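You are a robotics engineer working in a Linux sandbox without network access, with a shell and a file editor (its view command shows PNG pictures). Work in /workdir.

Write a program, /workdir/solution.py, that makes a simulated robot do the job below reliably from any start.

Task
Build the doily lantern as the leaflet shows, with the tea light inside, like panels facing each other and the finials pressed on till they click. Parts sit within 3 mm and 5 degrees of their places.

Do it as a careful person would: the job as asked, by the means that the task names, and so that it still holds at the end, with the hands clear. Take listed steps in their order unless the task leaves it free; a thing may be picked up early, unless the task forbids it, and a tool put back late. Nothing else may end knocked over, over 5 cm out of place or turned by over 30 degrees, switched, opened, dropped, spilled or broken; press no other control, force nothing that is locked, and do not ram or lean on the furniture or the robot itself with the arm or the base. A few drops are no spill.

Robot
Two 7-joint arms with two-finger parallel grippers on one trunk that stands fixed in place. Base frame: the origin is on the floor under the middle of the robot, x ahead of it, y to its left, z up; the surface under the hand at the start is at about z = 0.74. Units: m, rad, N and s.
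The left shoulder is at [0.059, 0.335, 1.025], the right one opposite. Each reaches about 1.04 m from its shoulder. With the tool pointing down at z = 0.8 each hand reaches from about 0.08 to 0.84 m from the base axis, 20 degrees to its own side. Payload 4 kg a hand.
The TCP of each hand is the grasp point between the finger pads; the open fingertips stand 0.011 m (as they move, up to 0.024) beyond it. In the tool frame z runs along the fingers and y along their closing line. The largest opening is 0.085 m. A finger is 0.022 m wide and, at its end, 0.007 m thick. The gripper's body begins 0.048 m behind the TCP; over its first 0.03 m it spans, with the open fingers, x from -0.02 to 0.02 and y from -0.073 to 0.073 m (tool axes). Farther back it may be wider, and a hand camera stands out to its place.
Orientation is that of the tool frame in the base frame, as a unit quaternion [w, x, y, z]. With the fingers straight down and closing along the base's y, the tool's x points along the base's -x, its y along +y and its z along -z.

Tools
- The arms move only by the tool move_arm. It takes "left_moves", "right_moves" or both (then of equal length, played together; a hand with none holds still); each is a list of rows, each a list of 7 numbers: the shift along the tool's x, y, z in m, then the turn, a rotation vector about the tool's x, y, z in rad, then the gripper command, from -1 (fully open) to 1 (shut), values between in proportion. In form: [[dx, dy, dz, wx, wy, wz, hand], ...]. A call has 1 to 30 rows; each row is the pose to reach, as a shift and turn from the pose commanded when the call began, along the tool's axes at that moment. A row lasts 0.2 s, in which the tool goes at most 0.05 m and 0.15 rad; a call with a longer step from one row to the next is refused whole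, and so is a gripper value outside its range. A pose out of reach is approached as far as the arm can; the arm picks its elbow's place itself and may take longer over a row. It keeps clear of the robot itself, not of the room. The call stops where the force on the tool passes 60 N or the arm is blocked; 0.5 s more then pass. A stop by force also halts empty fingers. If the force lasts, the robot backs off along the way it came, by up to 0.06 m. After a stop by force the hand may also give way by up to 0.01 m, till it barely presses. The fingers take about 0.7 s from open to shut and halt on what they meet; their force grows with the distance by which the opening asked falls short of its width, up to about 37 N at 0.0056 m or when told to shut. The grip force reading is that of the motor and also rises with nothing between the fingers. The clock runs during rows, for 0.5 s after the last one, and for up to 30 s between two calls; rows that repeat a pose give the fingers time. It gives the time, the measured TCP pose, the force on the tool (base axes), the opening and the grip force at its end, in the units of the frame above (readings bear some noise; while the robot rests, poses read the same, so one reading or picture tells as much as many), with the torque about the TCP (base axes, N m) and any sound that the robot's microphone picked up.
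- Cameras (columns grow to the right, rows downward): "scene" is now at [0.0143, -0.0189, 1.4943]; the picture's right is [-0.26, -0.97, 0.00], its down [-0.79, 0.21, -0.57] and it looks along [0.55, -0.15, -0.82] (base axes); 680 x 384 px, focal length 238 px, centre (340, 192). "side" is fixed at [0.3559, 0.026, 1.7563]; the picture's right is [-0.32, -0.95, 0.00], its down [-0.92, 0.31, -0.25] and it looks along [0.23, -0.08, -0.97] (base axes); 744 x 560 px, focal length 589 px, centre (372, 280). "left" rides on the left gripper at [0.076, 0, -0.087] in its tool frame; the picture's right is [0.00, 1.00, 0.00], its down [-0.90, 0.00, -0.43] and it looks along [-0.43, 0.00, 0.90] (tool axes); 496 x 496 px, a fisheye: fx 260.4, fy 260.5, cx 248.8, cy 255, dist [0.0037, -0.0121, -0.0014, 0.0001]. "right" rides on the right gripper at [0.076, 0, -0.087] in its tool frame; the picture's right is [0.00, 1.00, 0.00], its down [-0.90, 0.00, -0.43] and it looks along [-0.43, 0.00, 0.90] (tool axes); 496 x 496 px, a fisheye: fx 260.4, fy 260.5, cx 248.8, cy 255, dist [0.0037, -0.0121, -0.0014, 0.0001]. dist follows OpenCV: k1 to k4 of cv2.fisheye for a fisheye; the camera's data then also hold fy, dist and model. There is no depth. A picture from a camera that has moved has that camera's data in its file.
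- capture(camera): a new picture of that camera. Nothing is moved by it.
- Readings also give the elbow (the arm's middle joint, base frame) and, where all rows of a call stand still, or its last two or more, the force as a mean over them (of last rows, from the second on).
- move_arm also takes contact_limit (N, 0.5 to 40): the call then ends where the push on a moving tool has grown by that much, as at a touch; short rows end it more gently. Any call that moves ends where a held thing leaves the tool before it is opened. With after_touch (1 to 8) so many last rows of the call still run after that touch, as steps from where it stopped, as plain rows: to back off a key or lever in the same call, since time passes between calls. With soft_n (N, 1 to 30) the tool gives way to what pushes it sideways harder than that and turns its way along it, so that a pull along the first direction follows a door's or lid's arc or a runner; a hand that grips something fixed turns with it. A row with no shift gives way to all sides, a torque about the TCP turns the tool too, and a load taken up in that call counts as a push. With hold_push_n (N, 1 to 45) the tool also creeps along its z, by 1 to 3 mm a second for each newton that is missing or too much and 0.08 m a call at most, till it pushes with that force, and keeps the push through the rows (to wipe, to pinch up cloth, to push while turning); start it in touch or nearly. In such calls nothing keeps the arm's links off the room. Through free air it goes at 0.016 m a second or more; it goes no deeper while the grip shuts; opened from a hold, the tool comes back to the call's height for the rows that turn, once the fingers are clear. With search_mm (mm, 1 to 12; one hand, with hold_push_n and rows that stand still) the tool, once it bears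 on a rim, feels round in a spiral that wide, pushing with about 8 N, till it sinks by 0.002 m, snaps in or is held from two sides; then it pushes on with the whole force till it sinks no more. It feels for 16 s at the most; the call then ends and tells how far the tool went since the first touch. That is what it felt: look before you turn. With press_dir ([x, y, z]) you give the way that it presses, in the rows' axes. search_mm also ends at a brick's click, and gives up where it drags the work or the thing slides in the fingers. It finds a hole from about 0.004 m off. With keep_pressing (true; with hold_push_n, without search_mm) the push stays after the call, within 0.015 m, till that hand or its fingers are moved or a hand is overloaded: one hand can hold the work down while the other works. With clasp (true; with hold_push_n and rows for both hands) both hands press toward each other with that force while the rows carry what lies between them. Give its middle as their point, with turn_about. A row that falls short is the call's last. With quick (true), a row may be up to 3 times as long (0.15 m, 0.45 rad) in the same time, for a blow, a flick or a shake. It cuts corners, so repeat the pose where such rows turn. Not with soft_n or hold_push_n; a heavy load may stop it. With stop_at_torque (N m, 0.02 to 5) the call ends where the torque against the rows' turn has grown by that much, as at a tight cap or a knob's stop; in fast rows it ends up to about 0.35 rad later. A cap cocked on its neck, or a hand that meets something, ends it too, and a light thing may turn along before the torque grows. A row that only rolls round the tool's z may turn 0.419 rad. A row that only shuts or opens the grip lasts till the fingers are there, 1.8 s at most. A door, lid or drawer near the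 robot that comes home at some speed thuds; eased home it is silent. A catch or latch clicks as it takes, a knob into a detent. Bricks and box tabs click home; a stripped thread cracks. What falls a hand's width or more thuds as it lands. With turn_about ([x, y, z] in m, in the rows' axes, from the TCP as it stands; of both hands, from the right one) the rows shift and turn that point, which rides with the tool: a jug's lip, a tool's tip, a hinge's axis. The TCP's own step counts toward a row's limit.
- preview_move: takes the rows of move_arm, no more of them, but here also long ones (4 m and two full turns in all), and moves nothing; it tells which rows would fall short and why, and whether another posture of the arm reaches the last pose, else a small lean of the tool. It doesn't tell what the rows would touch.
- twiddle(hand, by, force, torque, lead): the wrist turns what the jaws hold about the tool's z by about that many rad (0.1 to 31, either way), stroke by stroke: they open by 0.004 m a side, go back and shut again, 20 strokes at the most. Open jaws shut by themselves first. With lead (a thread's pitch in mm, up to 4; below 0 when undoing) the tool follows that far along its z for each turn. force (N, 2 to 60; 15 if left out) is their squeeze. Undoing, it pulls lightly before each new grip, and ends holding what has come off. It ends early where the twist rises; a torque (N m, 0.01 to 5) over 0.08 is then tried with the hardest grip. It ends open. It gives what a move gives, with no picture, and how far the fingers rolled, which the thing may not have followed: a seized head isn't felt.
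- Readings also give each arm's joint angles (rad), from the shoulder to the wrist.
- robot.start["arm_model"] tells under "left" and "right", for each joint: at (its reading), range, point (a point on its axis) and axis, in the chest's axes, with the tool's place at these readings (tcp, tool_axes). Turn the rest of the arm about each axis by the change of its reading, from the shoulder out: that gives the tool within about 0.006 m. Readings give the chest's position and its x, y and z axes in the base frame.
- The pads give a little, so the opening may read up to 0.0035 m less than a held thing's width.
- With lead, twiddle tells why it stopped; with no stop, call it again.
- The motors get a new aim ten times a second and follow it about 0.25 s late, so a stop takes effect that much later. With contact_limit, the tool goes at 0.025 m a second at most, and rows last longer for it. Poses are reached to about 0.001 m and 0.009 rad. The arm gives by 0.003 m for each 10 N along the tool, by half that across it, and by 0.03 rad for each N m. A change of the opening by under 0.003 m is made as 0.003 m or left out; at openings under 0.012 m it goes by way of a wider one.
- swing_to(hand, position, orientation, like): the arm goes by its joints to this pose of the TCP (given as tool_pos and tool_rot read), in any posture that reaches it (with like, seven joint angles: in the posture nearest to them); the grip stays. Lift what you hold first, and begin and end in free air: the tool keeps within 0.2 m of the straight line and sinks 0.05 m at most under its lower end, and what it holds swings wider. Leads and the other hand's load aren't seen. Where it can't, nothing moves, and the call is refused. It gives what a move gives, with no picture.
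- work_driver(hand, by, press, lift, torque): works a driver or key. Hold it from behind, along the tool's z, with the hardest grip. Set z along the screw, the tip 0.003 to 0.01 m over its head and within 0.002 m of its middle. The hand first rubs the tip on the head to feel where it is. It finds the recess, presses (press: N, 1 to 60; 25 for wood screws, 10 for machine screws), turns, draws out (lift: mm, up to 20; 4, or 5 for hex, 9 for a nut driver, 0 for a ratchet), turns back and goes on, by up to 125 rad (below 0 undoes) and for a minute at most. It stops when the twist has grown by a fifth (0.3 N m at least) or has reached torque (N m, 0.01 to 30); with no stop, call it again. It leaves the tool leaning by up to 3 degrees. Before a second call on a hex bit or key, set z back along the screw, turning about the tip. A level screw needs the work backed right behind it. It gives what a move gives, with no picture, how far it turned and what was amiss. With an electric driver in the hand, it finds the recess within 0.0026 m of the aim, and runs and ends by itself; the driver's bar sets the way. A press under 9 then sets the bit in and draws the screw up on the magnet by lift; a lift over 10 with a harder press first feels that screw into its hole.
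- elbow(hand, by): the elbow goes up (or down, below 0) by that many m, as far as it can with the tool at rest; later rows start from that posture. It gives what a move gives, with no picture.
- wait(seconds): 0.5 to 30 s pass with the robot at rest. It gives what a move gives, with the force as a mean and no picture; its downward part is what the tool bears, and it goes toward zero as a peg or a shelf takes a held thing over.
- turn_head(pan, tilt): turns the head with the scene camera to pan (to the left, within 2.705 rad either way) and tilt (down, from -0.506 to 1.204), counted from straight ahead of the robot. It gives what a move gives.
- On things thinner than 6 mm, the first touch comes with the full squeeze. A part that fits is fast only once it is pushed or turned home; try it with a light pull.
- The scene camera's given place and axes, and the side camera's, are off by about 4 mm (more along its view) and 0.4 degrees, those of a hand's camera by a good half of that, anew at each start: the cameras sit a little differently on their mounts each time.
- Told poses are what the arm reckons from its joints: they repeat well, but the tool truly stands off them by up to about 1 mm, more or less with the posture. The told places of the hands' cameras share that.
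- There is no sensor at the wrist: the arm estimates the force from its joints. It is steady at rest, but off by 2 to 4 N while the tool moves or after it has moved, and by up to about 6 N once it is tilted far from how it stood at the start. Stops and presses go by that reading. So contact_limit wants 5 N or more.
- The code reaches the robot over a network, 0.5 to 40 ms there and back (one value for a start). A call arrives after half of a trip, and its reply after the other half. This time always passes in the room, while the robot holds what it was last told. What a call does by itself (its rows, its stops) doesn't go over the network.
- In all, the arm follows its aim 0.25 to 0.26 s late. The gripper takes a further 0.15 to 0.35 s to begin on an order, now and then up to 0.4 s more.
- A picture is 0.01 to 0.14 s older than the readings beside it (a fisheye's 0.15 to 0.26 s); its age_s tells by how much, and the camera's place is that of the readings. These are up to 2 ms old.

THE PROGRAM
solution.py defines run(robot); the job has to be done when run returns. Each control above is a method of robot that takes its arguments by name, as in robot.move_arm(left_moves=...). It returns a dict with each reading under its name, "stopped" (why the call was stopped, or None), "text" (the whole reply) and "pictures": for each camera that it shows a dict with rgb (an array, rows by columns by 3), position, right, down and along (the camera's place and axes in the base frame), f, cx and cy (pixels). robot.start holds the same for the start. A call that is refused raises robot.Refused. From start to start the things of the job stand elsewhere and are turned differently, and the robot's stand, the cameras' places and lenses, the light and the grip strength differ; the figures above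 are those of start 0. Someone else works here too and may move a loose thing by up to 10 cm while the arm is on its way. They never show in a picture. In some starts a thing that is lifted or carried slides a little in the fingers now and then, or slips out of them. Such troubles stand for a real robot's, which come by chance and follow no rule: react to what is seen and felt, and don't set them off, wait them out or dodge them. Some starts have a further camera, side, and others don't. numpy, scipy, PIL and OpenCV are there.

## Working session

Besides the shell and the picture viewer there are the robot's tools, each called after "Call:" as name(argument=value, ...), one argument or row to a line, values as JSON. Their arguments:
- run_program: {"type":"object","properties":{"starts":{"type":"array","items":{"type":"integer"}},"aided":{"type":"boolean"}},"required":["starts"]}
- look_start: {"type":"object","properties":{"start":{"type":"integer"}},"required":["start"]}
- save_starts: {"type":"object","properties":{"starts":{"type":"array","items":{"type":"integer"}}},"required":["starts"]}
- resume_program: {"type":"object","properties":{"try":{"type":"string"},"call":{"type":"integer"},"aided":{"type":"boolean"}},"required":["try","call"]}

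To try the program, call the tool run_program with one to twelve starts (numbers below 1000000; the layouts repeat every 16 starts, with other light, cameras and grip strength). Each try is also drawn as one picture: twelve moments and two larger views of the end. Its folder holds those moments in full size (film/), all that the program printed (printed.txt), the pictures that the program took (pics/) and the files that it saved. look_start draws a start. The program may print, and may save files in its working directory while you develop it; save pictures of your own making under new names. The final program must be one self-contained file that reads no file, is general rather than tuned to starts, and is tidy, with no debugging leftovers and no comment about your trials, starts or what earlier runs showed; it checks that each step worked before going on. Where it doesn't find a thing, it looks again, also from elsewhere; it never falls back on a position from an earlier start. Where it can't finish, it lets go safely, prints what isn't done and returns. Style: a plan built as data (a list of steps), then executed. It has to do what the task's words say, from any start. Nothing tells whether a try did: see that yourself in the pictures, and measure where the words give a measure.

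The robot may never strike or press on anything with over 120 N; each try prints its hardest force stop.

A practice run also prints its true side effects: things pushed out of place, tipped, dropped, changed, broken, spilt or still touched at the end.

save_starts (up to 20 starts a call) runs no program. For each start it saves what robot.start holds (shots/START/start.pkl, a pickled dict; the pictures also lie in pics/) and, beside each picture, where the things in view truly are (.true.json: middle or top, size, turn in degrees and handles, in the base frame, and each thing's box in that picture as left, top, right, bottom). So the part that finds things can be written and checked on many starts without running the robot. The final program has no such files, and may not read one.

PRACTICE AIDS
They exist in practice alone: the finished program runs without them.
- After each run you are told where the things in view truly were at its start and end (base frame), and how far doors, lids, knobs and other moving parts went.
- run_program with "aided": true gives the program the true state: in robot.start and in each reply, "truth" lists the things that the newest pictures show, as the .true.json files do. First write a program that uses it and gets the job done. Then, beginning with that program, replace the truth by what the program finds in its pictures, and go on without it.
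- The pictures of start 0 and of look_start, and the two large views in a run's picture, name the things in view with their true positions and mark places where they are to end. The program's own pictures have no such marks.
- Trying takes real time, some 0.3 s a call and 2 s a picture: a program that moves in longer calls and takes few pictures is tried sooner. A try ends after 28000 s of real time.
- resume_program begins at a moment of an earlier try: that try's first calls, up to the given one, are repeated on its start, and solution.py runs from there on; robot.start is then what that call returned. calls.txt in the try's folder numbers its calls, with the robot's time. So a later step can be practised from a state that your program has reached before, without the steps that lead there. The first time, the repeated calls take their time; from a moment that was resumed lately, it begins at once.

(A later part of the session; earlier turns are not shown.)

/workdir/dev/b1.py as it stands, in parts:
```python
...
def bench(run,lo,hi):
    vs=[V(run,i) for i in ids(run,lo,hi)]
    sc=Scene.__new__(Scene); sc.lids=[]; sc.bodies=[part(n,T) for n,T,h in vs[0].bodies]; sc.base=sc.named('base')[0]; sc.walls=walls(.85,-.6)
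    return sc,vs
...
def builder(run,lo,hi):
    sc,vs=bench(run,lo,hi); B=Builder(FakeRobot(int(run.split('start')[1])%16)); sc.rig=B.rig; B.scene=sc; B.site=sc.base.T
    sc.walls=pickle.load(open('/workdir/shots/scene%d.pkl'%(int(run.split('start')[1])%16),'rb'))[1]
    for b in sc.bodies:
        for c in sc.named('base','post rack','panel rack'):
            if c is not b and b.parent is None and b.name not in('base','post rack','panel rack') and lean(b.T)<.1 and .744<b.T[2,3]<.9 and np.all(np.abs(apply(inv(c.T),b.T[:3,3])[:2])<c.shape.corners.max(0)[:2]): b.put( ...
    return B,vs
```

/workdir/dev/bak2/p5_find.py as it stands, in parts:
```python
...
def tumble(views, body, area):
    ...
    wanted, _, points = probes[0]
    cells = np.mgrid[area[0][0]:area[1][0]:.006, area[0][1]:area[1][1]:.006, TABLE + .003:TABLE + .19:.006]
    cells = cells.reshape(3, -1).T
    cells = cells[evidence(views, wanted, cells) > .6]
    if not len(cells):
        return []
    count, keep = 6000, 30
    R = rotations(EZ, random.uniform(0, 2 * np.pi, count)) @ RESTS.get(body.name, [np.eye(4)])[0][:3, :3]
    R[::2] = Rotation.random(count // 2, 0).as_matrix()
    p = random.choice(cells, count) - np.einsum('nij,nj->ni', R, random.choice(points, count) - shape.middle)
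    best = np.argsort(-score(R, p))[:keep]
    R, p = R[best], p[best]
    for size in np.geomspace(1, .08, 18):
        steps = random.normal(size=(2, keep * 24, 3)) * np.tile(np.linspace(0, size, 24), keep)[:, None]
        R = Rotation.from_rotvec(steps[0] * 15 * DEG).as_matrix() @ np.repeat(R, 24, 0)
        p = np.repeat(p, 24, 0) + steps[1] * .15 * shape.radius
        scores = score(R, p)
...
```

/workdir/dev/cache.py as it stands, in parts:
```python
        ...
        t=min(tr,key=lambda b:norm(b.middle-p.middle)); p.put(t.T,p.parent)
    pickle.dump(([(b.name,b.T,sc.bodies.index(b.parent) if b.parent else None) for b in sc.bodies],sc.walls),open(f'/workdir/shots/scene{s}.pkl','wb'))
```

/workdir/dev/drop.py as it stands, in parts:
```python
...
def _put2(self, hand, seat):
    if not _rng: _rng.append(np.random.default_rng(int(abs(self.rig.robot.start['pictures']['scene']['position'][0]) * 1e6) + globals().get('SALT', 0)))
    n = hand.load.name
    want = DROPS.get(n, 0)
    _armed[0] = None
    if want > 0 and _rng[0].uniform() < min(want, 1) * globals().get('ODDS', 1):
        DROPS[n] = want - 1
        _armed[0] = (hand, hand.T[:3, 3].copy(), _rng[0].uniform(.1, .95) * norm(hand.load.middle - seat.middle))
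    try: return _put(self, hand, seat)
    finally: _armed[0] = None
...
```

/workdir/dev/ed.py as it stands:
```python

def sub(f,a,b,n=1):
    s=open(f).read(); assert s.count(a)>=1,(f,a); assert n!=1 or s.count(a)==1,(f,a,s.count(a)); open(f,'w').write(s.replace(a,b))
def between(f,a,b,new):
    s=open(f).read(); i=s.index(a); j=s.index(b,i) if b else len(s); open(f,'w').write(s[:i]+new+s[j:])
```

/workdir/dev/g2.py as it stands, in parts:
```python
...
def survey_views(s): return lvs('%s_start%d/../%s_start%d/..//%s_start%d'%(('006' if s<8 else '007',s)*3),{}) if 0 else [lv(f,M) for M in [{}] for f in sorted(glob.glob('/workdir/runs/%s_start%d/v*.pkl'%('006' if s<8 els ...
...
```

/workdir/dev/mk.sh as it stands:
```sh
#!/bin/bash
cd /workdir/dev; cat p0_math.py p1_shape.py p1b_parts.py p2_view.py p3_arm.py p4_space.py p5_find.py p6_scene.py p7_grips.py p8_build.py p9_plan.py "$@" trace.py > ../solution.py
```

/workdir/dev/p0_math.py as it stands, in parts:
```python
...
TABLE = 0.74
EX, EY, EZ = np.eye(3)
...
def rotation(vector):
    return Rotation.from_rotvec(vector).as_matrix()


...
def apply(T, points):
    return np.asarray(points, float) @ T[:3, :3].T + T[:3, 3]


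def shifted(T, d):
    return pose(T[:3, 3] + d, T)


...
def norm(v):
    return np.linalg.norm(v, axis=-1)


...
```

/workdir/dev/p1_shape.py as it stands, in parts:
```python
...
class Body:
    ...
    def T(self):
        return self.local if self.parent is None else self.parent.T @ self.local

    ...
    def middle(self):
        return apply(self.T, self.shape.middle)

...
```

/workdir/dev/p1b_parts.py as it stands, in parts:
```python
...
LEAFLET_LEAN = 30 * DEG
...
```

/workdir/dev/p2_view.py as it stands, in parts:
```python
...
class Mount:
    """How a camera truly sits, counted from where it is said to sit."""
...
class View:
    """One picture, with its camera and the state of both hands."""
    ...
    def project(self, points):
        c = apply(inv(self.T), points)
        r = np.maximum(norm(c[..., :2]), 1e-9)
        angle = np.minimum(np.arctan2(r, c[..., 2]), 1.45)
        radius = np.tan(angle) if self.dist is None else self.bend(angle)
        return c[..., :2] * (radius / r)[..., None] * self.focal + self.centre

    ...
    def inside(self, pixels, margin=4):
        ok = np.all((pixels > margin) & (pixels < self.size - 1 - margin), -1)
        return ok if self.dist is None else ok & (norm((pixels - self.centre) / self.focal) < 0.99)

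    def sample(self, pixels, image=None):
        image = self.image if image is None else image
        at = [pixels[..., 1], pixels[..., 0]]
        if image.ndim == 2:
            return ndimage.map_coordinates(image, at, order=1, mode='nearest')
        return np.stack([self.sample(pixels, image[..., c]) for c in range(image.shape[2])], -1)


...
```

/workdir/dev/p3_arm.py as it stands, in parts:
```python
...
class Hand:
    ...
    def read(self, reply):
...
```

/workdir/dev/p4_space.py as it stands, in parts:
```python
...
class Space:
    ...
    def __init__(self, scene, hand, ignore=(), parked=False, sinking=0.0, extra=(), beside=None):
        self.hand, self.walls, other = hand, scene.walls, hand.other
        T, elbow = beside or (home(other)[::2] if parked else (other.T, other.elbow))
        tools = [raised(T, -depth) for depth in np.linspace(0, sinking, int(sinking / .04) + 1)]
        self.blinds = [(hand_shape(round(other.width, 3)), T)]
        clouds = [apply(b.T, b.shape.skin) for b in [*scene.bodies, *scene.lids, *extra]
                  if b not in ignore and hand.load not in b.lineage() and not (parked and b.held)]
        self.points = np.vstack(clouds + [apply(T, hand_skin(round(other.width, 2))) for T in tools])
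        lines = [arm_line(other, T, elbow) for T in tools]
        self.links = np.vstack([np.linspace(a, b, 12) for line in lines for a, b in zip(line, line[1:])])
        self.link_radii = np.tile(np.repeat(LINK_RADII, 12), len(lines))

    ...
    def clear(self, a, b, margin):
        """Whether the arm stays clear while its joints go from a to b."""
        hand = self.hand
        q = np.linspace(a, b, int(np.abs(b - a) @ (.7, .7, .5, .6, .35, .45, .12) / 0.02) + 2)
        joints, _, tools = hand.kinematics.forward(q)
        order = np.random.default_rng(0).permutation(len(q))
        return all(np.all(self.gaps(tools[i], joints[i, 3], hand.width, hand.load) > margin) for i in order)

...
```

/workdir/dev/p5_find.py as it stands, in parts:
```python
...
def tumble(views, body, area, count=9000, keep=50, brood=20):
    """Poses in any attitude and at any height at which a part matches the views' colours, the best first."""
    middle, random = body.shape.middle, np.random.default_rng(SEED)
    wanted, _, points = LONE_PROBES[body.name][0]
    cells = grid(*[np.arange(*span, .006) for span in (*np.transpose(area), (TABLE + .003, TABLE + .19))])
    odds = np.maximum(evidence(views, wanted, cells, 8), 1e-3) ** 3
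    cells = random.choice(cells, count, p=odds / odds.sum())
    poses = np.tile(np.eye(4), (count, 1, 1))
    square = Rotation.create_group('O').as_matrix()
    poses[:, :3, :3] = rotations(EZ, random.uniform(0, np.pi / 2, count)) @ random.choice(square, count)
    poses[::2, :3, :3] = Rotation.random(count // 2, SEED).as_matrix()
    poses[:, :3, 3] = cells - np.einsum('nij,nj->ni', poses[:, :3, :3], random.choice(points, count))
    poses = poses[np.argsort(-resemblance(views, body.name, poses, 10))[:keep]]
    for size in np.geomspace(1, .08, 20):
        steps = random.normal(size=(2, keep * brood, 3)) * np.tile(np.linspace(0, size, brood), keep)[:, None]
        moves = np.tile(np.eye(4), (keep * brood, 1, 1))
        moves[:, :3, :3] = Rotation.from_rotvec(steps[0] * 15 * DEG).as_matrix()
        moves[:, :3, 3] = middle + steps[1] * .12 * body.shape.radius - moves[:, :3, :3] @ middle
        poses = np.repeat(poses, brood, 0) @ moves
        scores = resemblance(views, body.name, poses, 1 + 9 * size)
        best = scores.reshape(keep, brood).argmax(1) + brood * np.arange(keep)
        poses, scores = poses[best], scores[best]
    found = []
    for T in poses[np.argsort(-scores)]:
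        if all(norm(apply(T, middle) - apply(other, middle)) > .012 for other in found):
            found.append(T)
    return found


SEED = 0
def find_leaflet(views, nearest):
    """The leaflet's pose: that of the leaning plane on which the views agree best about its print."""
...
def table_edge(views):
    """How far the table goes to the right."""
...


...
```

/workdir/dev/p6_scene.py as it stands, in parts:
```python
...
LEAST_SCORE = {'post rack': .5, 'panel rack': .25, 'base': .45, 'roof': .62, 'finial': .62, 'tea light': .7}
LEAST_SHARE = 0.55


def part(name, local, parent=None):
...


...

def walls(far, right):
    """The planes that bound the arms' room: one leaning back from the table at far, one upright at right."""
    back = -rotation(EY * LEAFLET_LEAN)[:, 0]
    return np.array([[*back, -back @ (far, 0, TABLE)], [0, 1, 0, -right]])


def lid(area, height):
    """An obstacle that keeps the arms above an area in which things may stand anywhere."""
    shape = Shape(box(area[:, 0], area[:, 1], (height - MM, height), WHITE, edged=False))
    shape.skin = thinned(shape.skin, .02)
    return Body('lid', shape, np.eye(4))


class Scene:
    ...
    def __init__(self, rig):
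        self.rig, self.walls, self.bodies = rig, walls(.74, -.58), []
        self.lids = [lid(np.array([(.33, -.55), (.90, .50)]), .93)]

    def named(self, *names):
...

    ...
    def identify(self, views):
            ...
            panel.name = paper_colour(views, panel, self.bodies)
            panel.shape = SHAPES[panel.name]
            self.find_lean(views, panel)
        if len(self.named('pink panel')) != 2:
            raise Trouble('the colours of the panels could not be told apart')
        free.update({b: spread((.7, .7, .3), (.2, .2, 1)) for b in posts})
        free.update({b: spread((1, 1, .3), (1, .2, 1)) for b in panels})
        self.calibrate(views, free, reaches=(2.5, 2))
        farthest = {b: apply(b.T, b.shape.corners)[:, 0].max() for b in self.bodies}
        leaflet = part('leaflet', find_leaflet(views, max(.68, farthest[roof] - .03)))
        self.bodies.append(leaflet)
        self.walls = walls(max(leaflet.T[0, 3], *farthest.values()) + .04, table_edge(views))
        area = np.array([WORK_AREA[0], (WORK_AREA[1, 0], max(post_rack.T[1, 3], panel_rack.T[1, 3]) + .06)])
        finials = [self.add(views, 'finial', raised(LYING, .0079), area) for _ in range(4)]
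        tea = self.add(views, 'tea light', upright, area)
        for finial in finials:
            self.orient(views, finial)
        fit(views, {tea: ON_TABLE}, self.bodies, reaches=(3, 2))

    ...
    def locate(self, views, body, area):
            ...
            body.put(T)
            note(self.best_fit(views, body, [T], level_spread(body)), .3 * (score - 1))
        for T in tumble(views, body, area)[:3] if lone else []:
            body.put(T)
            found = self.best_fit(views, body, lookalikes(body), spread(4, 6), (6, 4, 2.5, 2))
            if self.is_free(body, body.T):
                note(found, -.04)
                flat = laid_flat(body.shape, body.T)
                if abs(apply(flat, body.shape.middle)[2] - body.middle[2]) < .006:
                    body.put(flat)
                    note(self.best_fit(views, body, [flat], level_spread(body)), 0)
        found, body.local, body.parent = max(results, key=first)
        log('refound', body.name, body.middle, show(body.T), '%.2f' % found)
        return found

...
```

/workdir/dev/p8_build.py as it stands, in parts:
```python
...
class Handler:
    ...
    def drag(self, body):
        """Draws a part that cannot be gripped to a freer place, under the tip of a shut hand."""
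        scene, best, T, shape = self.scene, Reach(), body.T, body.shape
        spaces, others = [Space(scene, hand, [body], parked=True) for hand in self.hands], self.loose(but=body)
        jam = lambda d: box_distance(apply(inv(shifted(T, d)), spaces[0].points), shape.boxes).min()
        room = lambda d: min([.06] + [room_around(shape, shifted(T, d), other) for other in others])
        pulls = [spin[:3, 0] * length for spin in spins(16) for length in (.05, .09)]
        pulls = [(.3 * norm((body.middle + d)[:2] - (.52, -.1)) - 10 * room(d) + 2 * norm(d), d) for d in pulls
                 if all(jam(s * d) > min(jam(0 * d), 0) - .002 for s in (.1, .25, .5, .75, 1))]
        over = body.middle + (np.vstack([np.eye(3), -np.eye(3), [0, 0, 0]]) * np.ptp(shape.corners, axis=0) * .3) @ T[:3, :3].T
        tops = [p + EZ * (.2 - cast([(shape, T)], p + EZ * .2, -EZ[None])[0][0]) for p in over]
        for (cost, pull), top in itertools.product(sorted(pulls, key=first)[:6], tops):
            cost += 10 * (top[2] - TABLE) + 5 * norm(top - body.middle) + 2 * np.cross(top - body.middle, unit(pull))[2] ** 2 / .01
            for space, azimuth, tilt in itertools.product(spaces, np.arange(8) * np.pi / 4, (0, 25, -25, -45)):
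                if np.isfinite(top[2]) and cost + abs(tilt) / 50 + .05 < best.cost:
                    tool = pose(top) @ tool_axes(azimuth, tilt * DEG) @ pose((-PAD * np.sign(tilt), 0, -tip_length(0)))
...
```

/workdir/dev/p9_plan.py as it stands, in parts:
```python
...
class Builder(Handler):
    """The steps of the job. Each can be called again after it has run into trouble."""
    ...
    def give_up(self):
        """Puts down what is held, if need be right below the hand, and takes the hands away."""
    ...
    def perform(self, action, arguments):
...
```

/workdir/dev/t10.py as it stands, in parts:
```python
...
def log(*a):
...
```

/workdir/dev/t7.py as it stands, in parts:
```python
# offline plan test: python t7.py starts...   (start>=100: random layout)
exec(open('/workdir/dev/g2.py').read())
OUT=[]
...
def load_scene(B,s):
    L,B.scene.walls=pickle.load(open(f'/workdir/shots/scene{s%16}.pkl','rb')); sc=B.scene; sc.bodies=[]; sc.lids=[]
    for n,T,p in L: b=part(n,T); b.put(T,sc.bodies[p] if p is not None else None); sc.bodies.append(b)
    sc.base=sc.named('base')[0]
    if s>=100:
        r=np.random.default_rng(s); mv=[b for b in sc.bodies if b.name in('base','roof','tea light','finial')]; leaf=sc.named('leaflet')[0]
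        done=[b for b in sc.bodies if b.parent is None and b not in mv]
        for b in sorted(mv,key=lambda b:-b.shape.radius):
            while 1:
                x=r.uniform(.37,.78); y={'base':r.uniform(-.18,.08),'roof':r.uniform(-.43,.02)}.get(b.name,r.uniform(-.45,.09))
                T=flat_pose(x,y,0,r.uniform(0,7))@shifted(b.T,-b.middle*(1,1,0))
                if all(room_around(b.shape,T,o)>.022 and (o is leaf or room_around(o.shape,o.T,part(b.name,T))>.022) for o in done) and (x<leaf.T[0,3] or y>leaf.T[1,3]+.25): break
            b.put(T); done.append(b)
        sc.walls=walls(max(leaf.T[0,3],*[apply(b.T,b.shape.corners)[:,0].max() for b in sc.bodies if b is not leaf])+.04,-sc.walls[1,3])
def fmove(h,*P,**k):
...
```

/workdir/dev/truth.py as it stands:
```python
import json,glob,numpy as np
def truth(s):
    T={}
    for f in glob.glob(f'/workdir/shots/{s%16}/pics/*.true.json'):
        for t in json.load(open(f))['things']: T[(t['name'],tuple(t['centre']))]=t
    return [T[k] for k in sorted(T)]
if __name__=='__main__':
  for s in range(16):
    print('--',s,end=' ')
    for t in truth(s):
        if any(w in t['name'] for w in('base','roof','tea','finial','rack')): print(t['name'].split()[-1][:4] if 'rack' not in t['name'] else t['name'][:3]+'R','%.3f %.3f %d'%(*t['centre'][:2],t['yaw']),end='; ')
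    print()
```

View /tmp/o.png

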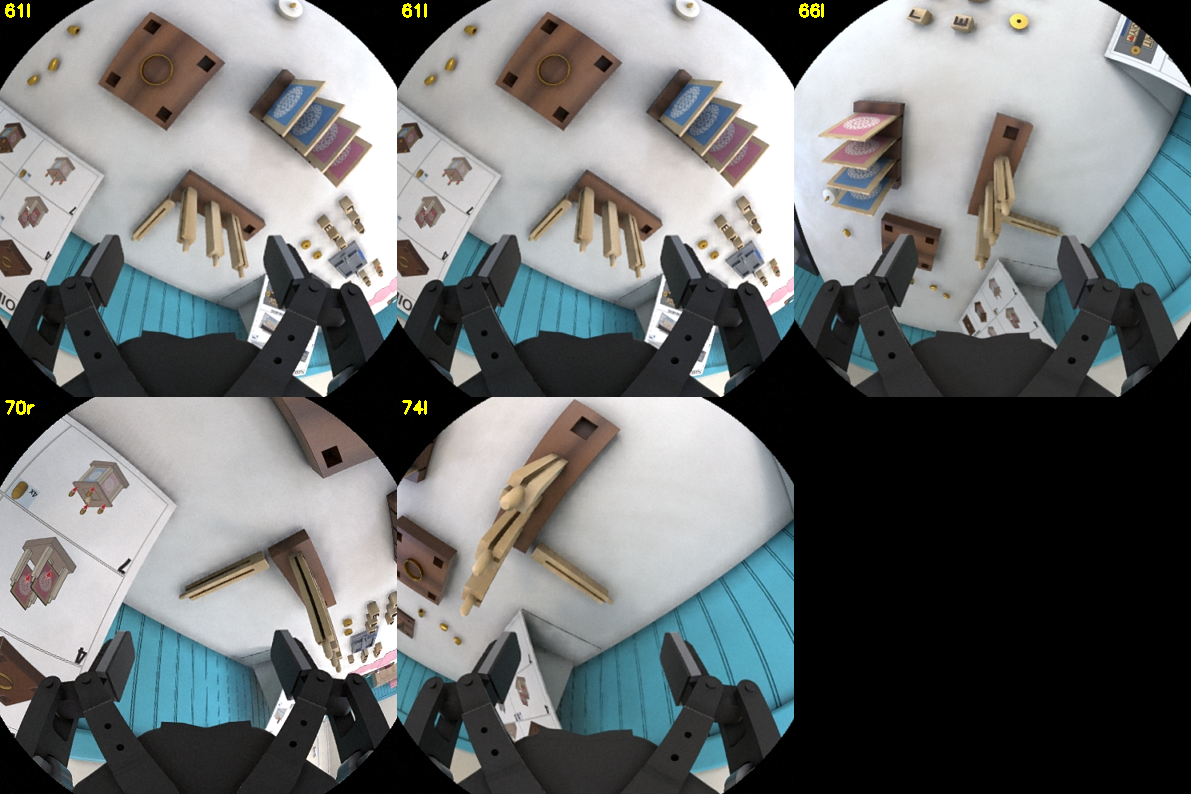

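```bash
cd /workdir/dev; cat > /tmp/y.py <<'E'
exec(open('/workdir/dev/g2.py').read())
ims=[]
for s in (0,2,5,6,7,10,14,15):
    L,w=pickle.load(open(f'/workdir/shots/scene{s}.pkl','rb')); lf=[T for n,T,p in L if n=='leaflet'][0]
    st=pickle.load(open(f'/workdir/shots/{s}/start.pkl','rb')); v=View('scene',st['pictures']['scene'],Mount(),{},{})
    xs,ys=np.meshgrid(np.arange(1.2,.55,-.0025),np.arange(.85,-.65,-.0025),indexing='ij')
    vs=survey_views(s); P=np.dstack([xs,ys,xs*0+.74]); im=np.zeros(xs.shape+(3,))
    for v in [vs[1],vs[3],v][::-1]:
        px=v.project(P); ok=v.inside(px); 
        if v.camera!='scene': ok&=px[...,1]<300
        im[ok]=v.sample(px)[ok]
    im=np.clip(im[...,::-1]*200,0,255).astype(np.uint8).copy()
    f=lambda x,y:(int((.85-y)/.0025),int((1.2-x)/.0025))
    cv2.line(im,f(lf[0,3],lf[1,3]-.25),f(lf[0,3],lf[1,3]+.25),(0,0,255),1); cv2.line(im,f(lf[0,3],.33),f(lf[0,3],.83),(0,200,0),1); cv2.putText(im,str(s),(5,20),0,.6,(0,255,255),2); ims.append(im)
cv2.imwrite('/tmp/o.png',np.vstack([np.hstack(ims[i:i+2]) for i in range(0,8,2)]))
E
python /tmp/y.py
```

```text
(no output)
```

View /tmp/o.png

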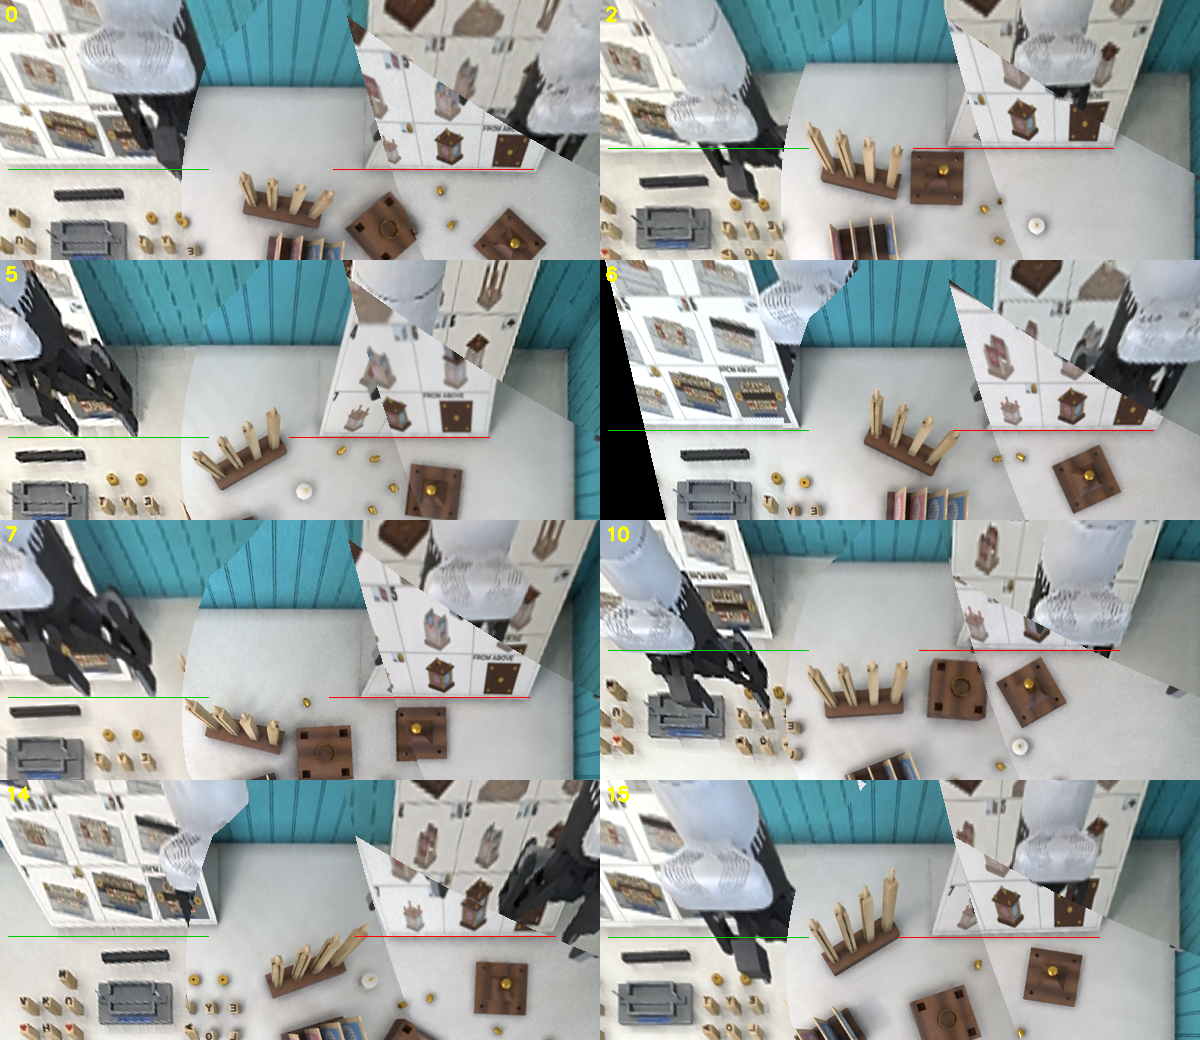

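```bash
cd /workdir/dev; python - <<'E'
exec(open('ed.py').read())
between('p6_scene.py','def walls(far, right):','def lid(area','')
sub('p6_scene.py',"""        self.rig, self.walls, self.bodies = rig, walls(.74, -.58), []
        self.lids = [lid(np.array([(.33, -.55), (.90, .50)]), .93)]
""","""        self.rig, self.bodies, self.screens, self.far, self.right = rig, [], [], .70, -.58
        self.lids = [lid(np.array([(.33, -.55), (.90, .50)]), .93)]

    @property
    def walls(self):
        \"\"\"The planes that bound the arms: the room's walls, and one that leans back behind the farthest thing.\"\"\"
        parts = [b for b in self.bodies if b.name != 'leaflet' and not b.held]
        far = max([self.far] + [apply(b.T, b.shape.corners)[:, 0].max() for b in parts]) + .04
        back = -rotation(EY * LEAFLET_LEAN)[:, 0]
        return np.array([[*back, -back @ (far, 0, TABLE)], [-1, 0, 0, self.far + .19], [0, 1, 0, -self.right]])
""")
sub('p6_scene.py',"""        farthest = {b: apply(b.T, b.shape.corners)[:, 0].max() for b in self.bodies}
        leaflet = part('leaflet', find_leaflet(views, max(.68, farthest[roof] - .03)))
        self.bodies.append(leaflet)
        self.walls = walls(max(leaflet.T[0, 3], *farthest.values()) + .04, table_edge(views))
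""","""        leaflet = part('leaflet', find_leaflet(views, max(.68, apply(roof.T, roof.shape.corners)[:, 0].max() - .03)))
        self.bodies.append(leaflet)
        self.screens = [part('leaflet', shifted(leaflet.T, EY * NEXT_LEAFLET))]
        self.far, self.right = leaflet.T[0, 3], table_edge(views)
""")
sub('p6_scene.py',"LEAST_SHARE = 0.55\n","LEAST_SHARE = 0.55\nNEXT_LEAFLET = 0.83\n")
sub('p6_scene.py',"- body.middle[2]) < .006:","- body.middle[2]) < .012:")
sub('p4_space.py',"[*scene.bodies, *scene.lids, *extra]","[*scene.bodies, *scene.screens, *scene.lids, *extra]")
sub('t7.py',"L,B.scene.walls=pickle","L,W=pickle")
sub('t7.py',"    sc.base=sc.named('base')[0]\n","    sc.base=sc.named('base')[0]; lf=sc.named('leaflet')[0]; sc.far,sc.right=lf.T[0,3],-W[1,3]; sc.screens=[part('leaflet',shifted(lf.T,EY*NEXT_LEAFLET))]\n")
s=open('t7.py').read(); s='\n'.join(l for l in s.split('\n') if 'sc.walls=walls' not in l); open('t7.py','w').write(s)
sub('b1.py',"sc.walls=walls(.85,-.6)","sc.far,sc.right,sc.screens=.81,-.6,[]")
sub('b1.py',"    sc.walls=pickle.load(open('/workdir/shots/scene%d.pkl'%(int(run.split('start')[1])%16),'rb'))[1]","    sc.right=-pickle.load(open('/workdir/shots/scene%d.pkl'%(int(run.split('start')[1])%16),'rb'))[1][1,3]; sc.far=sc.named('leaflet')[0].T[0,3]")
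sub('p5_find.py',"SEED = 0\n","")
sub('p5_find.py',"default_rng(SEED)","default_rng(0)")
sub('p5_find.py',"count // 2, SEED)","count // 2, 0)")
E
grep -n "walls" p*.py | cut -c1-140
cat >> drop.py <<'E'
def run(robot):
    builder = Builder(robot)
    for k, (title, action, *arguments) in enumerate(PLAN):
        log('==', title)
        try:
            builder.perform(action, arguments)
        except Trouble as trouble:
            builder.give_up(); builder.lost = []; builder.scene.lids = []
            print(f'FAILED {title}: {trouble}')
            if 'tea' not in title: return
E
cat > e9.py <<'E'

DROPS = {'base': 1, 'tea light': 2, 'roof': 2, 'finial': 3}
PLAN = PLAN[:10] + PLAN[14:17] + PLAN[-1:]
E
./mk.sh e9.py drop.py; export OMP_NUM_THREADS=1; python t10.py post 9 8 0 & python t7.py 8 7; wait
```

```text
p4_space.py:44:    """What one arm has to keep clear of: things, walls, the table and the other arm, as it stands or once parked."""
p4_space.py:47:        self.hand, self.walls, other = hand, scene.walls, hand.other
p4_space.py:64:                (corners @ self.walls[:, :3].T + self.walls[:, 3]).min((1, 2))]
p4_space.py:69:    def off_walls(self, joints):
p4_space.py:70:        """How far joints of the arm are from the walls and from the trunk."""
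p4_space.py:72:        return np.minimum((joints @ self.walls[:, :3].T + self.walls[:, 3]).min(-1), trunk)
p4_space.py:80:                         self.off_walls(b), b[2] - TABLE]
p4_space.py:96:            to_wall = self.off_walls(elbow) - LINK_RADII[0]
p6_scene.py:63:    def walls(self):
p6_scene.py:64:        """The planes that bound the arms: the room's walls, and one that leans back behind the farthest thing."""
9 post 2 [0.93 0.23] room 90 8s po:-=3 po:-=3 po:-=4 po:-=4 {drag left [-0.   -0.05  0.  ]} po:-=inf po:-=inf {drag left [-0.0191  0.0462  0.    ]} po:-=inf po:-=inf {drag left [ 0.0191 -0.0462  0.    ]} po:-=inf po:-=inf {drag left [-0.0191  0.0462  0.    ]} <TROUBLE no post can be brought to its place> FAIL
8 post 0 [0.84 0.25] room 27 3s po:-=3 po:l93=0.93 {meeting right (64, np.float64(0.25))}
0 post 3 [ 0.75 -0.  ] room 9 11s po:-=3 po:-=3 po:-=4 po:-=4 {drag right [-0.0354 -0.0354  0.    ]} po:-=inf po:r71=0.6 {meeting left (10, np.float64(0.24))}
8 28s 112sw fi:r2=0.89 ->(0.50,-0.27) te:r3=1.0 po:l48=0.25 po:l48=0.3 po:l66=0.41 po:l30=0.37 pi:l4=1.06 pi:l3=0.34 bl:r3=0.52 bl:l3=0.18 ro:r3=0.09 fi:r3=0.7 fi:l3=0.85 fi:r2=0.72 fi:r2=0.9
7 38s 123sw ba:r4=0.25 ->(0.49,-0.25) te:r4=0.48 po:r48=0.59 po:l28=0.56 po:l67=1.83 po:l10=0.48 pi:r3=1.22 pi:l4=1.17 bl:r3=0.67 bl:r3=0.69 ro:r3=0.25 fi:r6=1.57 fi:r2=0.98 fi:l2=1.52 fi:-=3 fi:l17=0.96 ->(0.51,-0.03) fi:r3=1.05 <no watcher>
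```

```bash
cd /workdir/dev; python - <<'E'
exec(open('ed.py').read())
sub('p8_build.py',"pulls = [(.3 * norm((body.middle + d)[:2] - (.52, -.1)) - 10 * room(d) + 2 * norm(d), d) for d in pulls","pulls = [(10 * norm((body.middle + d)[:2] - (.52, -.1)) ** 2 - 10 * room(d) + 2 * norm(d), d) for d in pulls")
E
./mk.sh e9.py drop.py; OMP_NUM_THREADS=1 python t10.py post 9 0 10 11
```

```text
9 post 2 [0.93 0.23] room 90 9s po:-=3 po:-=3 po:-=4 po:-=4 {drag left [-0.   -0.05  0.  ]} po:-=inf po:-=inf {drag left [-0.   -0.05  0.  ]} po:-=inf po:-=inf {drag left [-0.05  0.    0.  ]} po:-=inf po:l102=1.25 {meeting right (29, np.float64(0.9))}
0 post 3 [ 0.75 -0.  ] room 9 10s po:-=3 po:-=3 po:-=4 po:-=4 {drag left [-0.0636 -0.0636  0.    ]} po:-=inf po:r2=0.39 {meeting left (10, np.float64(0.37))}
10 post 3 [0.48 0.02] room 4 12s po:-=3 po:-=3 po:-=4 po:-=4 {drag right [ 0.0354 -0.0354  0.    ]} po:-=inf po:r22=0.64 {meeting left (64, np.float64(0.12))}
11 post 1 [0.48 0.05] room 26 10s po:-=3 po:-=3 po:-=4 po:-=4 {drag right [-0.05  0.    0.  ]} po:-=inf po:r85=1.01 {meeting left (46, np.float64(0.23))}
```

Call:
run_program(
  starts=[0,3,4,5,10,11,13,15],
)

```text
start 0: the program ran to its end; ended at 2176 s after 790 calls; force stops 0; side effects: none; picture: runs/021_start0/film.png
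truly, at the start (base frame, m): lantern base middle [0.626, -0.103, 0.757], turned 41.0 degrees; lantern post middle [0.692, 0.212, 0.819], turned 79.0 degrees; lantern post middle [0.682, 0.165, 0.819], turned 79.0 degrees; lantern post middle [0.673, 0.117, 0.819], turned -11.0 degrees; lantern post middle [0.663, 0.07, 0.819], turned -101.0 degrees; tea light middle [0.368, -0.041, 0.758], turned 164.0 degrees; doily panel middle [0.564, 0.157, 0.799], turned -7.0 degrees; doily panel middle [0.555, 0.082, 0.799], turned -7.0 degrees; doily panel middle [0.56, 0.119, 0.799], turned -7.0 degrees; doily panel middle [0.55, 0.044, 0.799], turned -7.0 degrees; lantern roof middle [0.591, -0.419, 0.764], turned -133.0 degrees; brass finial middle [0.64, -0.275, 0.748], turned -36.0 degrees; brass finial middle [0.48, -0.257, 0.748], turned 160.0 degrees; brass finial middle [0.472, -0.056, 0.748], turned -75.0 degrees; brass finial middle [0.724, -0.247, 0.748], turned 25.0 degrees; panel rack middle [0.558, 0.103, 0.749], turned -97.0 degrees
truly, at the end (base frame, m): lantern base middle [0.5, -0.119, 0.757], turned 0.0 degrees; lantern post middle [0.545, -0.073, 0.822], turned 180.0 degrees; lantern post middle [0.454, -0.073, 0.822], turned -90.0 degrees; lantern post middle [0.454, -0.165, 0.822], turned 0.0 degrees; lantern post middle [0.546, -0.165, 0.822], turned 90.0 degrees; tea light middle [0.373, -0.024, 0.753], turned 153.0 degrees; doily panel middle [0.564, 0.157, 0.799], turned -7.0 degrees; doily panel middle [0.555, 0.082, 0.799], turned -7.0 degrees; doily panel middle [0.56, 0.119, 0.799], turned -7.0 degrees; doily panel middle [0.55, 0.044, 0.799], turned -7.0 degrees; lantern roof middle [0.5, -0.119, 0.902], turned 0.0 degrees; brass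 finial middle [0.643, -0.273, 0.748], turned 53.0 degrees; brass finial middle [0.545, -0.073, 0.897], turned -62.0 degrees; brass finial middle [0.546, -0.165, 0.897], turned 165.0 degrees; brass finial middle [0.724, -0.247, 0.748], turned 25.0 degrees; letter l block middle [0.51, 0.355, 0.756], turned -97.0 degrees
FAILED put the tea light in the ring: the tea light was not found again

start 3: the program ran to its end; ended at 2442 s after 854 calls; force stops 0; side effects: none; picture: runs/021_start3/film.png
truly, at the start (base frame, m): lantern base middle [0.655, -0.078, 0.757], turned -4.0 degrees; lantern post middle [0.687, 0.245, 0.819], turned 124.0 degrees; lantern post middle [0.713, 0.205, 0.819], turned 124.0 degrees; lantern post middle [0.74, 0.165, 0.819], turned 34.0 degrees; lantern post middle [0.767, 0.126, 0.819], turned -56.0 degrees; tea light middle [0.77, -0.401, 0.758], turned 168.0 degrees; doily panel middle [0.519, 0.201, 0.799], turned -13.0 degrees; doily panel middle [0.503, 0.127, 0.799], turned -13.0 degrees; doily panel middle [0.511, 0.164, 0.799], turned -13.0 degrees; doily panel middle [0.494, 0.09, 0.799], turned -13.0 degrees; lantern roof middle [0.74, -0.242, 0.764], turned 102.0 degrees; brass finial middle [0.553, 0.002, 0.748], turned 143.0 degrees; brass finial middle [0.561, -0.204, 0.748], turned 130.0 degrees; brass finial middle [0.771, -0.095, 0.748], turned 56.0 degrees; brass finial middle [0.474, 0.021, 0.748], turned 56.0 degrees; panel rack middle [0.507, 0.148, 0.749], turned -103.0 degrees
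truly, at the end (base frame, m): lantern base middle [0.424, -0.163, 0.757], turned -88.0 degrees; lantern post middle [0.472, -0.208, 0.822], turned 92.0 degrees; lantern post middle [0.468, -0.116, 0.822], turned -178.0 degrees; lantern post middle [0.38, -0.211, 0.822], turned 2.0 degrees; lantern post middle [0.377, -0.119, 0.822], turned -88.0 degrees; tea light middle [0.527, 0.045, 0.759], turned 79.0 degrees; doily panel middle [0.519, 0.201, 0.799], turned -13.0 degrees; doily panel middle [0.503, 0.127, 0.799], turned -13.0 degrees; doily panel middle [0.511, 0.164, 0.799], turned -13.0 degrees; doily panel middle [0.494, 0.09, 0.799], turned -13.0 degrees; lantern roof middle [0.424, -0.163, 0.902], turned 92.0 degrees; brass finial middle [0.553, 0.002, 0.748], turned 143.0 degrees; brass finial middle [0.472, -0.208, 0.897], turned -72.0 degrees; brass finial middle [0.771, -0.095, 0.748], turned 56.0 degrees; brass finial middle [0.468, -0.116, 0.897], turned -39.0 degrees; letter l block middle [0.56, 0.355, 0.756], turned -97.0 degrees
FAILED put the tea light in the ring: the tea light was not found again

start 4: the program did not end by itself; ended at 1316 s after 402 calls; force stops 0; side effects: none; picture: runs/021_start4/film.png
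truly, at the start (base frame, m): lantern base middle [0.61, -0.069, 0.757], turned 58.0 degrees; lantern post middle [0.695, 0.273, 0.819], turned 94.0 degrees; lantern post middle [0.698, 0.225, 0.819], turned 94.0 degrees; lantern post middle [0.701, 0.177, 0.819], turned 4.0 degrees; lantern post middle [0.704, 0.129, 0.819], turned -86.0 degrees; tea light middle [0.367, 0.037, 0.758], turned -81.0 degrees; doily panel middle [0.481, 0.237, 0.799], turned 7.0 degrees; doily panel middle [0.49, 0.161, 0.799], turned 7.0 degrees; doily panel middle [0.485, 0.199, 0.799], turned 7.0 degrees; doily panel middle [0.495, 0.124, 0.799], turned 7.0 degrees; lantern roof middle [0.498, -0.325, 0.764], turned -5.0 degrees; brass finial middle [0.656, -0.201, 0.748], turned -171.0 degrees; brass finial middle [0.59, -0.202, 0.748], turned -83.0 degrees; brass finial middle [0.7, -0.232, 0.748], turned 141.0 degrees; brass finial middle [0.398, -0.074, 0.748], turned 127.0 degrees; panel rack middle [0.487, 0.183, 0.749], turned -83.0 degrees
truly, at the end (base frame, m): lantern base middle [0.576, -0.03, 0.757], turned 0.0 degrees; lantern post middle [0.695, 0.273, 0.819], turned 94.0 degrees; lantern post middle [0.698, 0.225, 0.819], turned 94.0 degrees; lantern post middle [0.701, 0.177, 0.819], turned 4.0 degrees; lantern post middle [0.704, 0.129, 0.819], turned -86.0 degrees; tea light middle [0.537, -0.02, 0.79], turned 137.0 degrees; doily panel middle [0.481, 0.237, 0.799], turned 7.0 degrees; doily panel middle [0.49, 0.161, 0.799], turned 7.0 degrees; doily panel middle [0.485, 0.199, 0.799], turned 7.0 degrees; doily panel middle [0.495, 0.124, 0.799], turned 7.0 degrees; lantern roof middle [0.498, -0.325, 0.764], turned -5.0 degrees; brass finial middle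 [0.656, -0.201, 0.748], turned -171.0 degrees; brass finial middle [0.59, -0.202, 0.748], turned -83.0 degrees; brass finial middle [0.7, -0.232, 0.748], turned 141.0 degrees; brass finial middle [0.398, -0.074, 0.748], turned 127.0 degrees; lantern leaflet middle [0.879, -0.22, 0.873], turned -90.0 degrees

start 5: the program ran to its end; ended at 3133 s after 1767 calls; force stops 0; side effects: none; picture: runs/021_start5/film.png
truly, at the start (base frame, m): lantern base middle [0.385, 0.074, 0.757], turned -91.0 degrees; lantern post middle [0.659, 0.289, 0.819], turned 120.0 degrees; lantern post middle [0.683, 0.247, 0.819], turned 120.0 degrees; lantern post middle [0.707, 0.205, 0.819], turned 30.0 degrees; lantern post middle [0.731, 0.164, 0.819], turned -60.0 degrees; tea light middle [0.621, 0.091, 0.758], turned -5.0 degrees; doily panel middle [0.477, 0.325, 0.799], turned 19.0 degrees; doily panel middle [0.501, 0.253, 0.799], turned 19.0 degrees; doily panel middle [0.489, 0.289, 0.799], turned 19.0 degrees; doily panel middle [0.514, 0.217, 0.799], turned 19.0 degrees; lantern roof middle [0.62, -0.235, 0.764], turned 173.0 degrees; brass finial middle [0.702, -0.082, 0.748], turned 84.0 degrees; brass finial middle [0.629, -0.131, 0.748], turned -140.0 degrees; brass finial middle [0.575, -0.08, 0.748], turned -142.0 degrees; brass finial middle [0.721, 0.0, 0.748], turned 133.0 degrees; letter l block middle [0.51, 0.455, 0.756], turned -97.0 degrees
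truly, at the end (base frame, m): lantern base middle [0.417, -0.06, 0.757], turned 176.0 degrees; lantern post middle [0.46, -0.109, 0.822], turned 86.0 degrees; lantern post middle [0.685, 0.246, 0.819], turned 119.0 degrees; lantern post middle [0.709, 0.204, 0.819], turned 30.0 degrees; lantern post middle [0.732, 0.163, 0.819], turned -61.0 degrees; tea light middle [0.467, -0.039, 0.786], turned -55.0 degrees; doily panel middle [0.477, 0.325, 0.799], turned 19.0 degrees; doily panel middle [0.501, 0.253, 0.799], turned 19.0 degrees; doily panel middle [0.489, 0.289, 0.799], turned 19.0 degrees; doily panel middle [0.514, 0.217, 0.799], turned 19.0 degrees; lantern roof middle [0.62, -0.235, 0.764], turned 173.0 degrees; brass finial middle [0.702, -0.082, 0.748], turned 84.0 degrees; brass finial middle [0.629, -0.131, 0.748], turned -140.0 degrees; brass finial middle [0.575, -0.08, 0.748], turned -142.0 degrees; brass finial middle [0.721, 0.0, 0.748], turned 133.0 degrees; letter l block middle [0.51, 0.455, 0.756], turned -97.0 degrees
FAILED put the tea light in the ring: the tea light was not found again
FAILED stand a post in its socket: the post would not go in

start 10: the program did not end by itself; ended at 756 s after 245 calls; force stops 0; side effects: none; picture: runs/021_start10/film.png
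truly, at the start (base frame, m): lantern base middle [0.764, -0.032, 0.757], turned 176.0 degrees; lantern post middle [0.731, 0.261, 0.819], turned 94.0 degrees; lantern post middle [0.734, 0.213, 0.819], turned 94.0 degrees; lantern post middle [0.737, 0.166, 0.819], turned 4.0 degrees; lantern post middle [0.741, 0.118, 0.819], turned -86.0 degrees; tea light middle [0.631, -0.202, 0.758], turned -56.0 degrees; doily panel middle [0.528, 0.198, 0.799], turned 21.0 degrees; doily panel middle [0.556, 0.127, 0.799], turned 21.0 degrees; doily panel middle [0.542, 0.162, 0.799], turned 21.0 degrees; doily panel middle [0.569, 0.091, 0.799], turned 21.0 degrees; lantern roof middle [0.767, -0.227, 0.764], turned 30.0 degrees; brass finial middle [0.521, -0.356, 0.748], turned 22.0 degrees; brass finial middle [0.543, -0.03, 0.748], turned 122.0 degrees; brass finial middle [0.586, -0.141, 0.748], turned 43.0 degrees; brass finial middle [0.542, -0.297, 0.748], turned -45.0 degrees; letter l block middle [0.61, 0.355, 0.756], turned -97.0 degrees
truly, at the end (base frame, m): lantern base middle [0.58, 0.02, 0.767], turned 118.0 degrees; lantern post middle [0.731, 0.261, 0.819], turned 94.0 degrees; lantern post middle [0.734, 0.213, 0.819], turned 94.0 degrees; lantern post middle [0.737, 0.166, 0.819], turned 4.0 degrees; lantern post middle [0.741, 0.118, 0.819], turned -86.0 degrees; tea light middle [0.631, -0.202, 0.758], turned -56.0 degrees; doily panel middle [0.524, 0.208, 0.799], turned 22.0 degrees; doily panel middle [0.553, 0.137, 0.799], turned 22.0 degrees; doily panel middle [0.538, 0.173, 0.799], turned 22.0 degrees; doily panel middle [0.569, 0.1, 0.799], turned 22.0 degrees; lantern roof middle [0.767, -0.227, 0.764], turned 30.0 degrees; brass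 finial middle [0.521, -0.356, 0.748], turned 22.0 degrees; brass finial middle [0.513, -0.212, 0.748], turned 38.0 degrees; brass finial middle [0.586, -0.141, 0.748], turned 43.0 degrees; brass finial middle [0.542, -0.297, 0.748], turned -45.0 degrees; panel rack middle [0.547, 0.153, 0.749], turned -68.0 degrees

start 11: the program did not end by itself; ended at 1017 s after 337 calls; force stops 0; side effects: none; picture: runs/021_start11/film.png
truly, at the start (base frame, m): lantern base middle [0.411, -0.054, 0.757], turned 45.0 degrees; lantern post middle [0.728, 0.231, 0.819], turned 70.0 degrees; lantern post middle [0.711, 0.186, 0.819], turned 70.0 degrees; lantern post middle [0.695, 0.141, 0.819], turned -20.0 degrees; lantern post middle [0.678, 0.096, 0.819], turned -110.0 degrees; tea light middle [0.518, -0.328, 0.758], turned 153.0 degrees; doily panel middle [0.574, 0.222, 0.799], turned -15.0 degrees; doily panel middle [0.555, 0.148, 0.799], turned -15.0 degrees; doily panel middle [0.565, 0.185, 0.799], turned -15.0 degrees; doily panel middle [0.545, 0.111, 0.799], turned -15.0 degrees; lantern roof middle [0.729, -0.264, 0.764], turned 63.0 degrees; brass finial middle [0.62, -0.054, 0.748], turned 98.0 degrees; brass finial middle [0.382, -0.258, 0.748], turned 108.0 degrees; brass finial middle [0.633, -0.129, 0.748], turned 104.0 degrees; brass finial middle [0.598, -0.173, 0.748], turned 46.0 degrees; panel rack middle [0.561, 0.169, 0.749], turned -105.0 degrees
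truly, at the end (base frame, m): lantern base middle [0.44, -0.045, 0.757], turned -180.0 degrees; lantern post middle [0.728, 0.231, 0.819], turned 70.0 degrees; lantern post middle [0.711, 0.186, 0.819], turned 70.0 degrees; lantern post middle [0.695, 0.141, 0.819], turned -20.0 degrees; lantern post middle [0.678, 0.096, 0.819], turned -110.0 degrees; tea light middle [0.444, -0.06, 0.793], turned -160.0 degrees; doily panel middle [0.574, 0.222, 0.799], turned -15.0 degrees; doily panel middle [0.555, 0.148, 0.799], turned -15.0 degrees; doily panel middle [0.565, 0.185, 0.799], turned -15.0 degrees; doily panel middle [0.545, 0.111, 0.799], turned -15.0 degrees; lantern roof middle [0.729, -0.264, 0.764], turned 63.0 degrees; brass finial middle [0.62, -0.054, 0.748], turned 98.0 degrees; brass finial middle [0.382, -0.258, 0.748], turned 108.0 degrees; brass finial middle [0.633, -0.129, 0.748], turned 104.0 degrees; brass finial middle [0.598, -0.173, 0.748], turned 46.0 degrees; panel rack middle [0.561, 0.169, 0.749], turned -105.0 degrees

start 13: the program ran to its end; ended at 2813 s after 857 calls; force stops 0; side effects: none; picture: runs/021_start13/film.png
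truly, at the start (base frame, m): lantern base middle [0.52, -0.043, 0.757], turned 179.0 degrees; lantern post middle [0.732, 0.202, 0.819], turned 117.0 degrees; lantern post middle [0.754, 0.159, 0.819], turned 117.0 degrees; lantern post middle [0.776, 0.116, 0.819], turned 27.0 degrees; lantern post middle [0.798, 0.074, 0.819], turned -63.0 degrees; tea light middle [0.495, -0.184, 0.758], turned 118.0 degrees; doily panel middle [0.467, 0.232, 0.799], turned 37.0 degrees; doily panel middle [0.512, 0.171, 0.799], turned 37.0 degrees; doily panel middle [0.49, 0.202, 0.799], turned 37.0 degrees; doily panel middle [0.535, 0.141, 0.799], turned 37.0 degrees; lantern roof middle [0.708, -0.211, 0.764], turned 102.0 degrees; brass finial middle [0.673, -0.371, 0.748], turned 70.0 degrees; brass finial middle [0.405, -0.223, 0.748], turned -140.0 degrees; brass finial middle [0.46, -0.239, 0.748], turned 53.0 degrees; brass finial middle [0.63, -0.099, 0.748], turned 146.0 degrees; panel rack middle [0.499, 0.189, 0.749], turned -53.0 degrees
truly, at the end (base frame, m): lantern base middle [0.451, -0.044, 0.757], turned 180.0 degrees; lantern post middle [0.497, -0.091, 0.822], turned 90.0 degrees; lantern post middle [0.497, 0.001, 0.822], turned 180.0 degrees; lantern post middle [0.405, -0.09, 0.822], turned 0.0 degrees; lantern post middle [0.405, 0.002, 0.822], turned -90.0 degrees; tea light middle [0.451, -0.044, 0.786], turned 40.0 degrees; doily panel middle [0.467, 0.232, 0.799], turned 37.0 degrees; doily panel middle [0.512, 0.171, 0.799], turned 37.0 degrees; doily panel middle [0.49, 0.202, 0.799], turned 37.0 degrees; doily panel middle [0.535, 0.141, 0.799], turned 37.0 degrees; lantern roof middle [0.599, -0.105, 0.763], turned 178.0 degrees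; brass finial middle [0.673, -0.371, 0.748], turned 70.0 degrees; brass finial middle [0.412, -0.232, 0.748], turned -56.0 degrees; brass finial middle [0.46, -0.239, 0.748], turned 53.0 degrees; brass finial middle [0.647, -0.102, 0.748], turned -14.0 degrees; letter l block middle [0.56, 0.405, 0.756], turned -97.0 degrees
FAILED lay the roof on the pins: no roof can be brought to its place

start 15: the simulator could not run this start; take another
```

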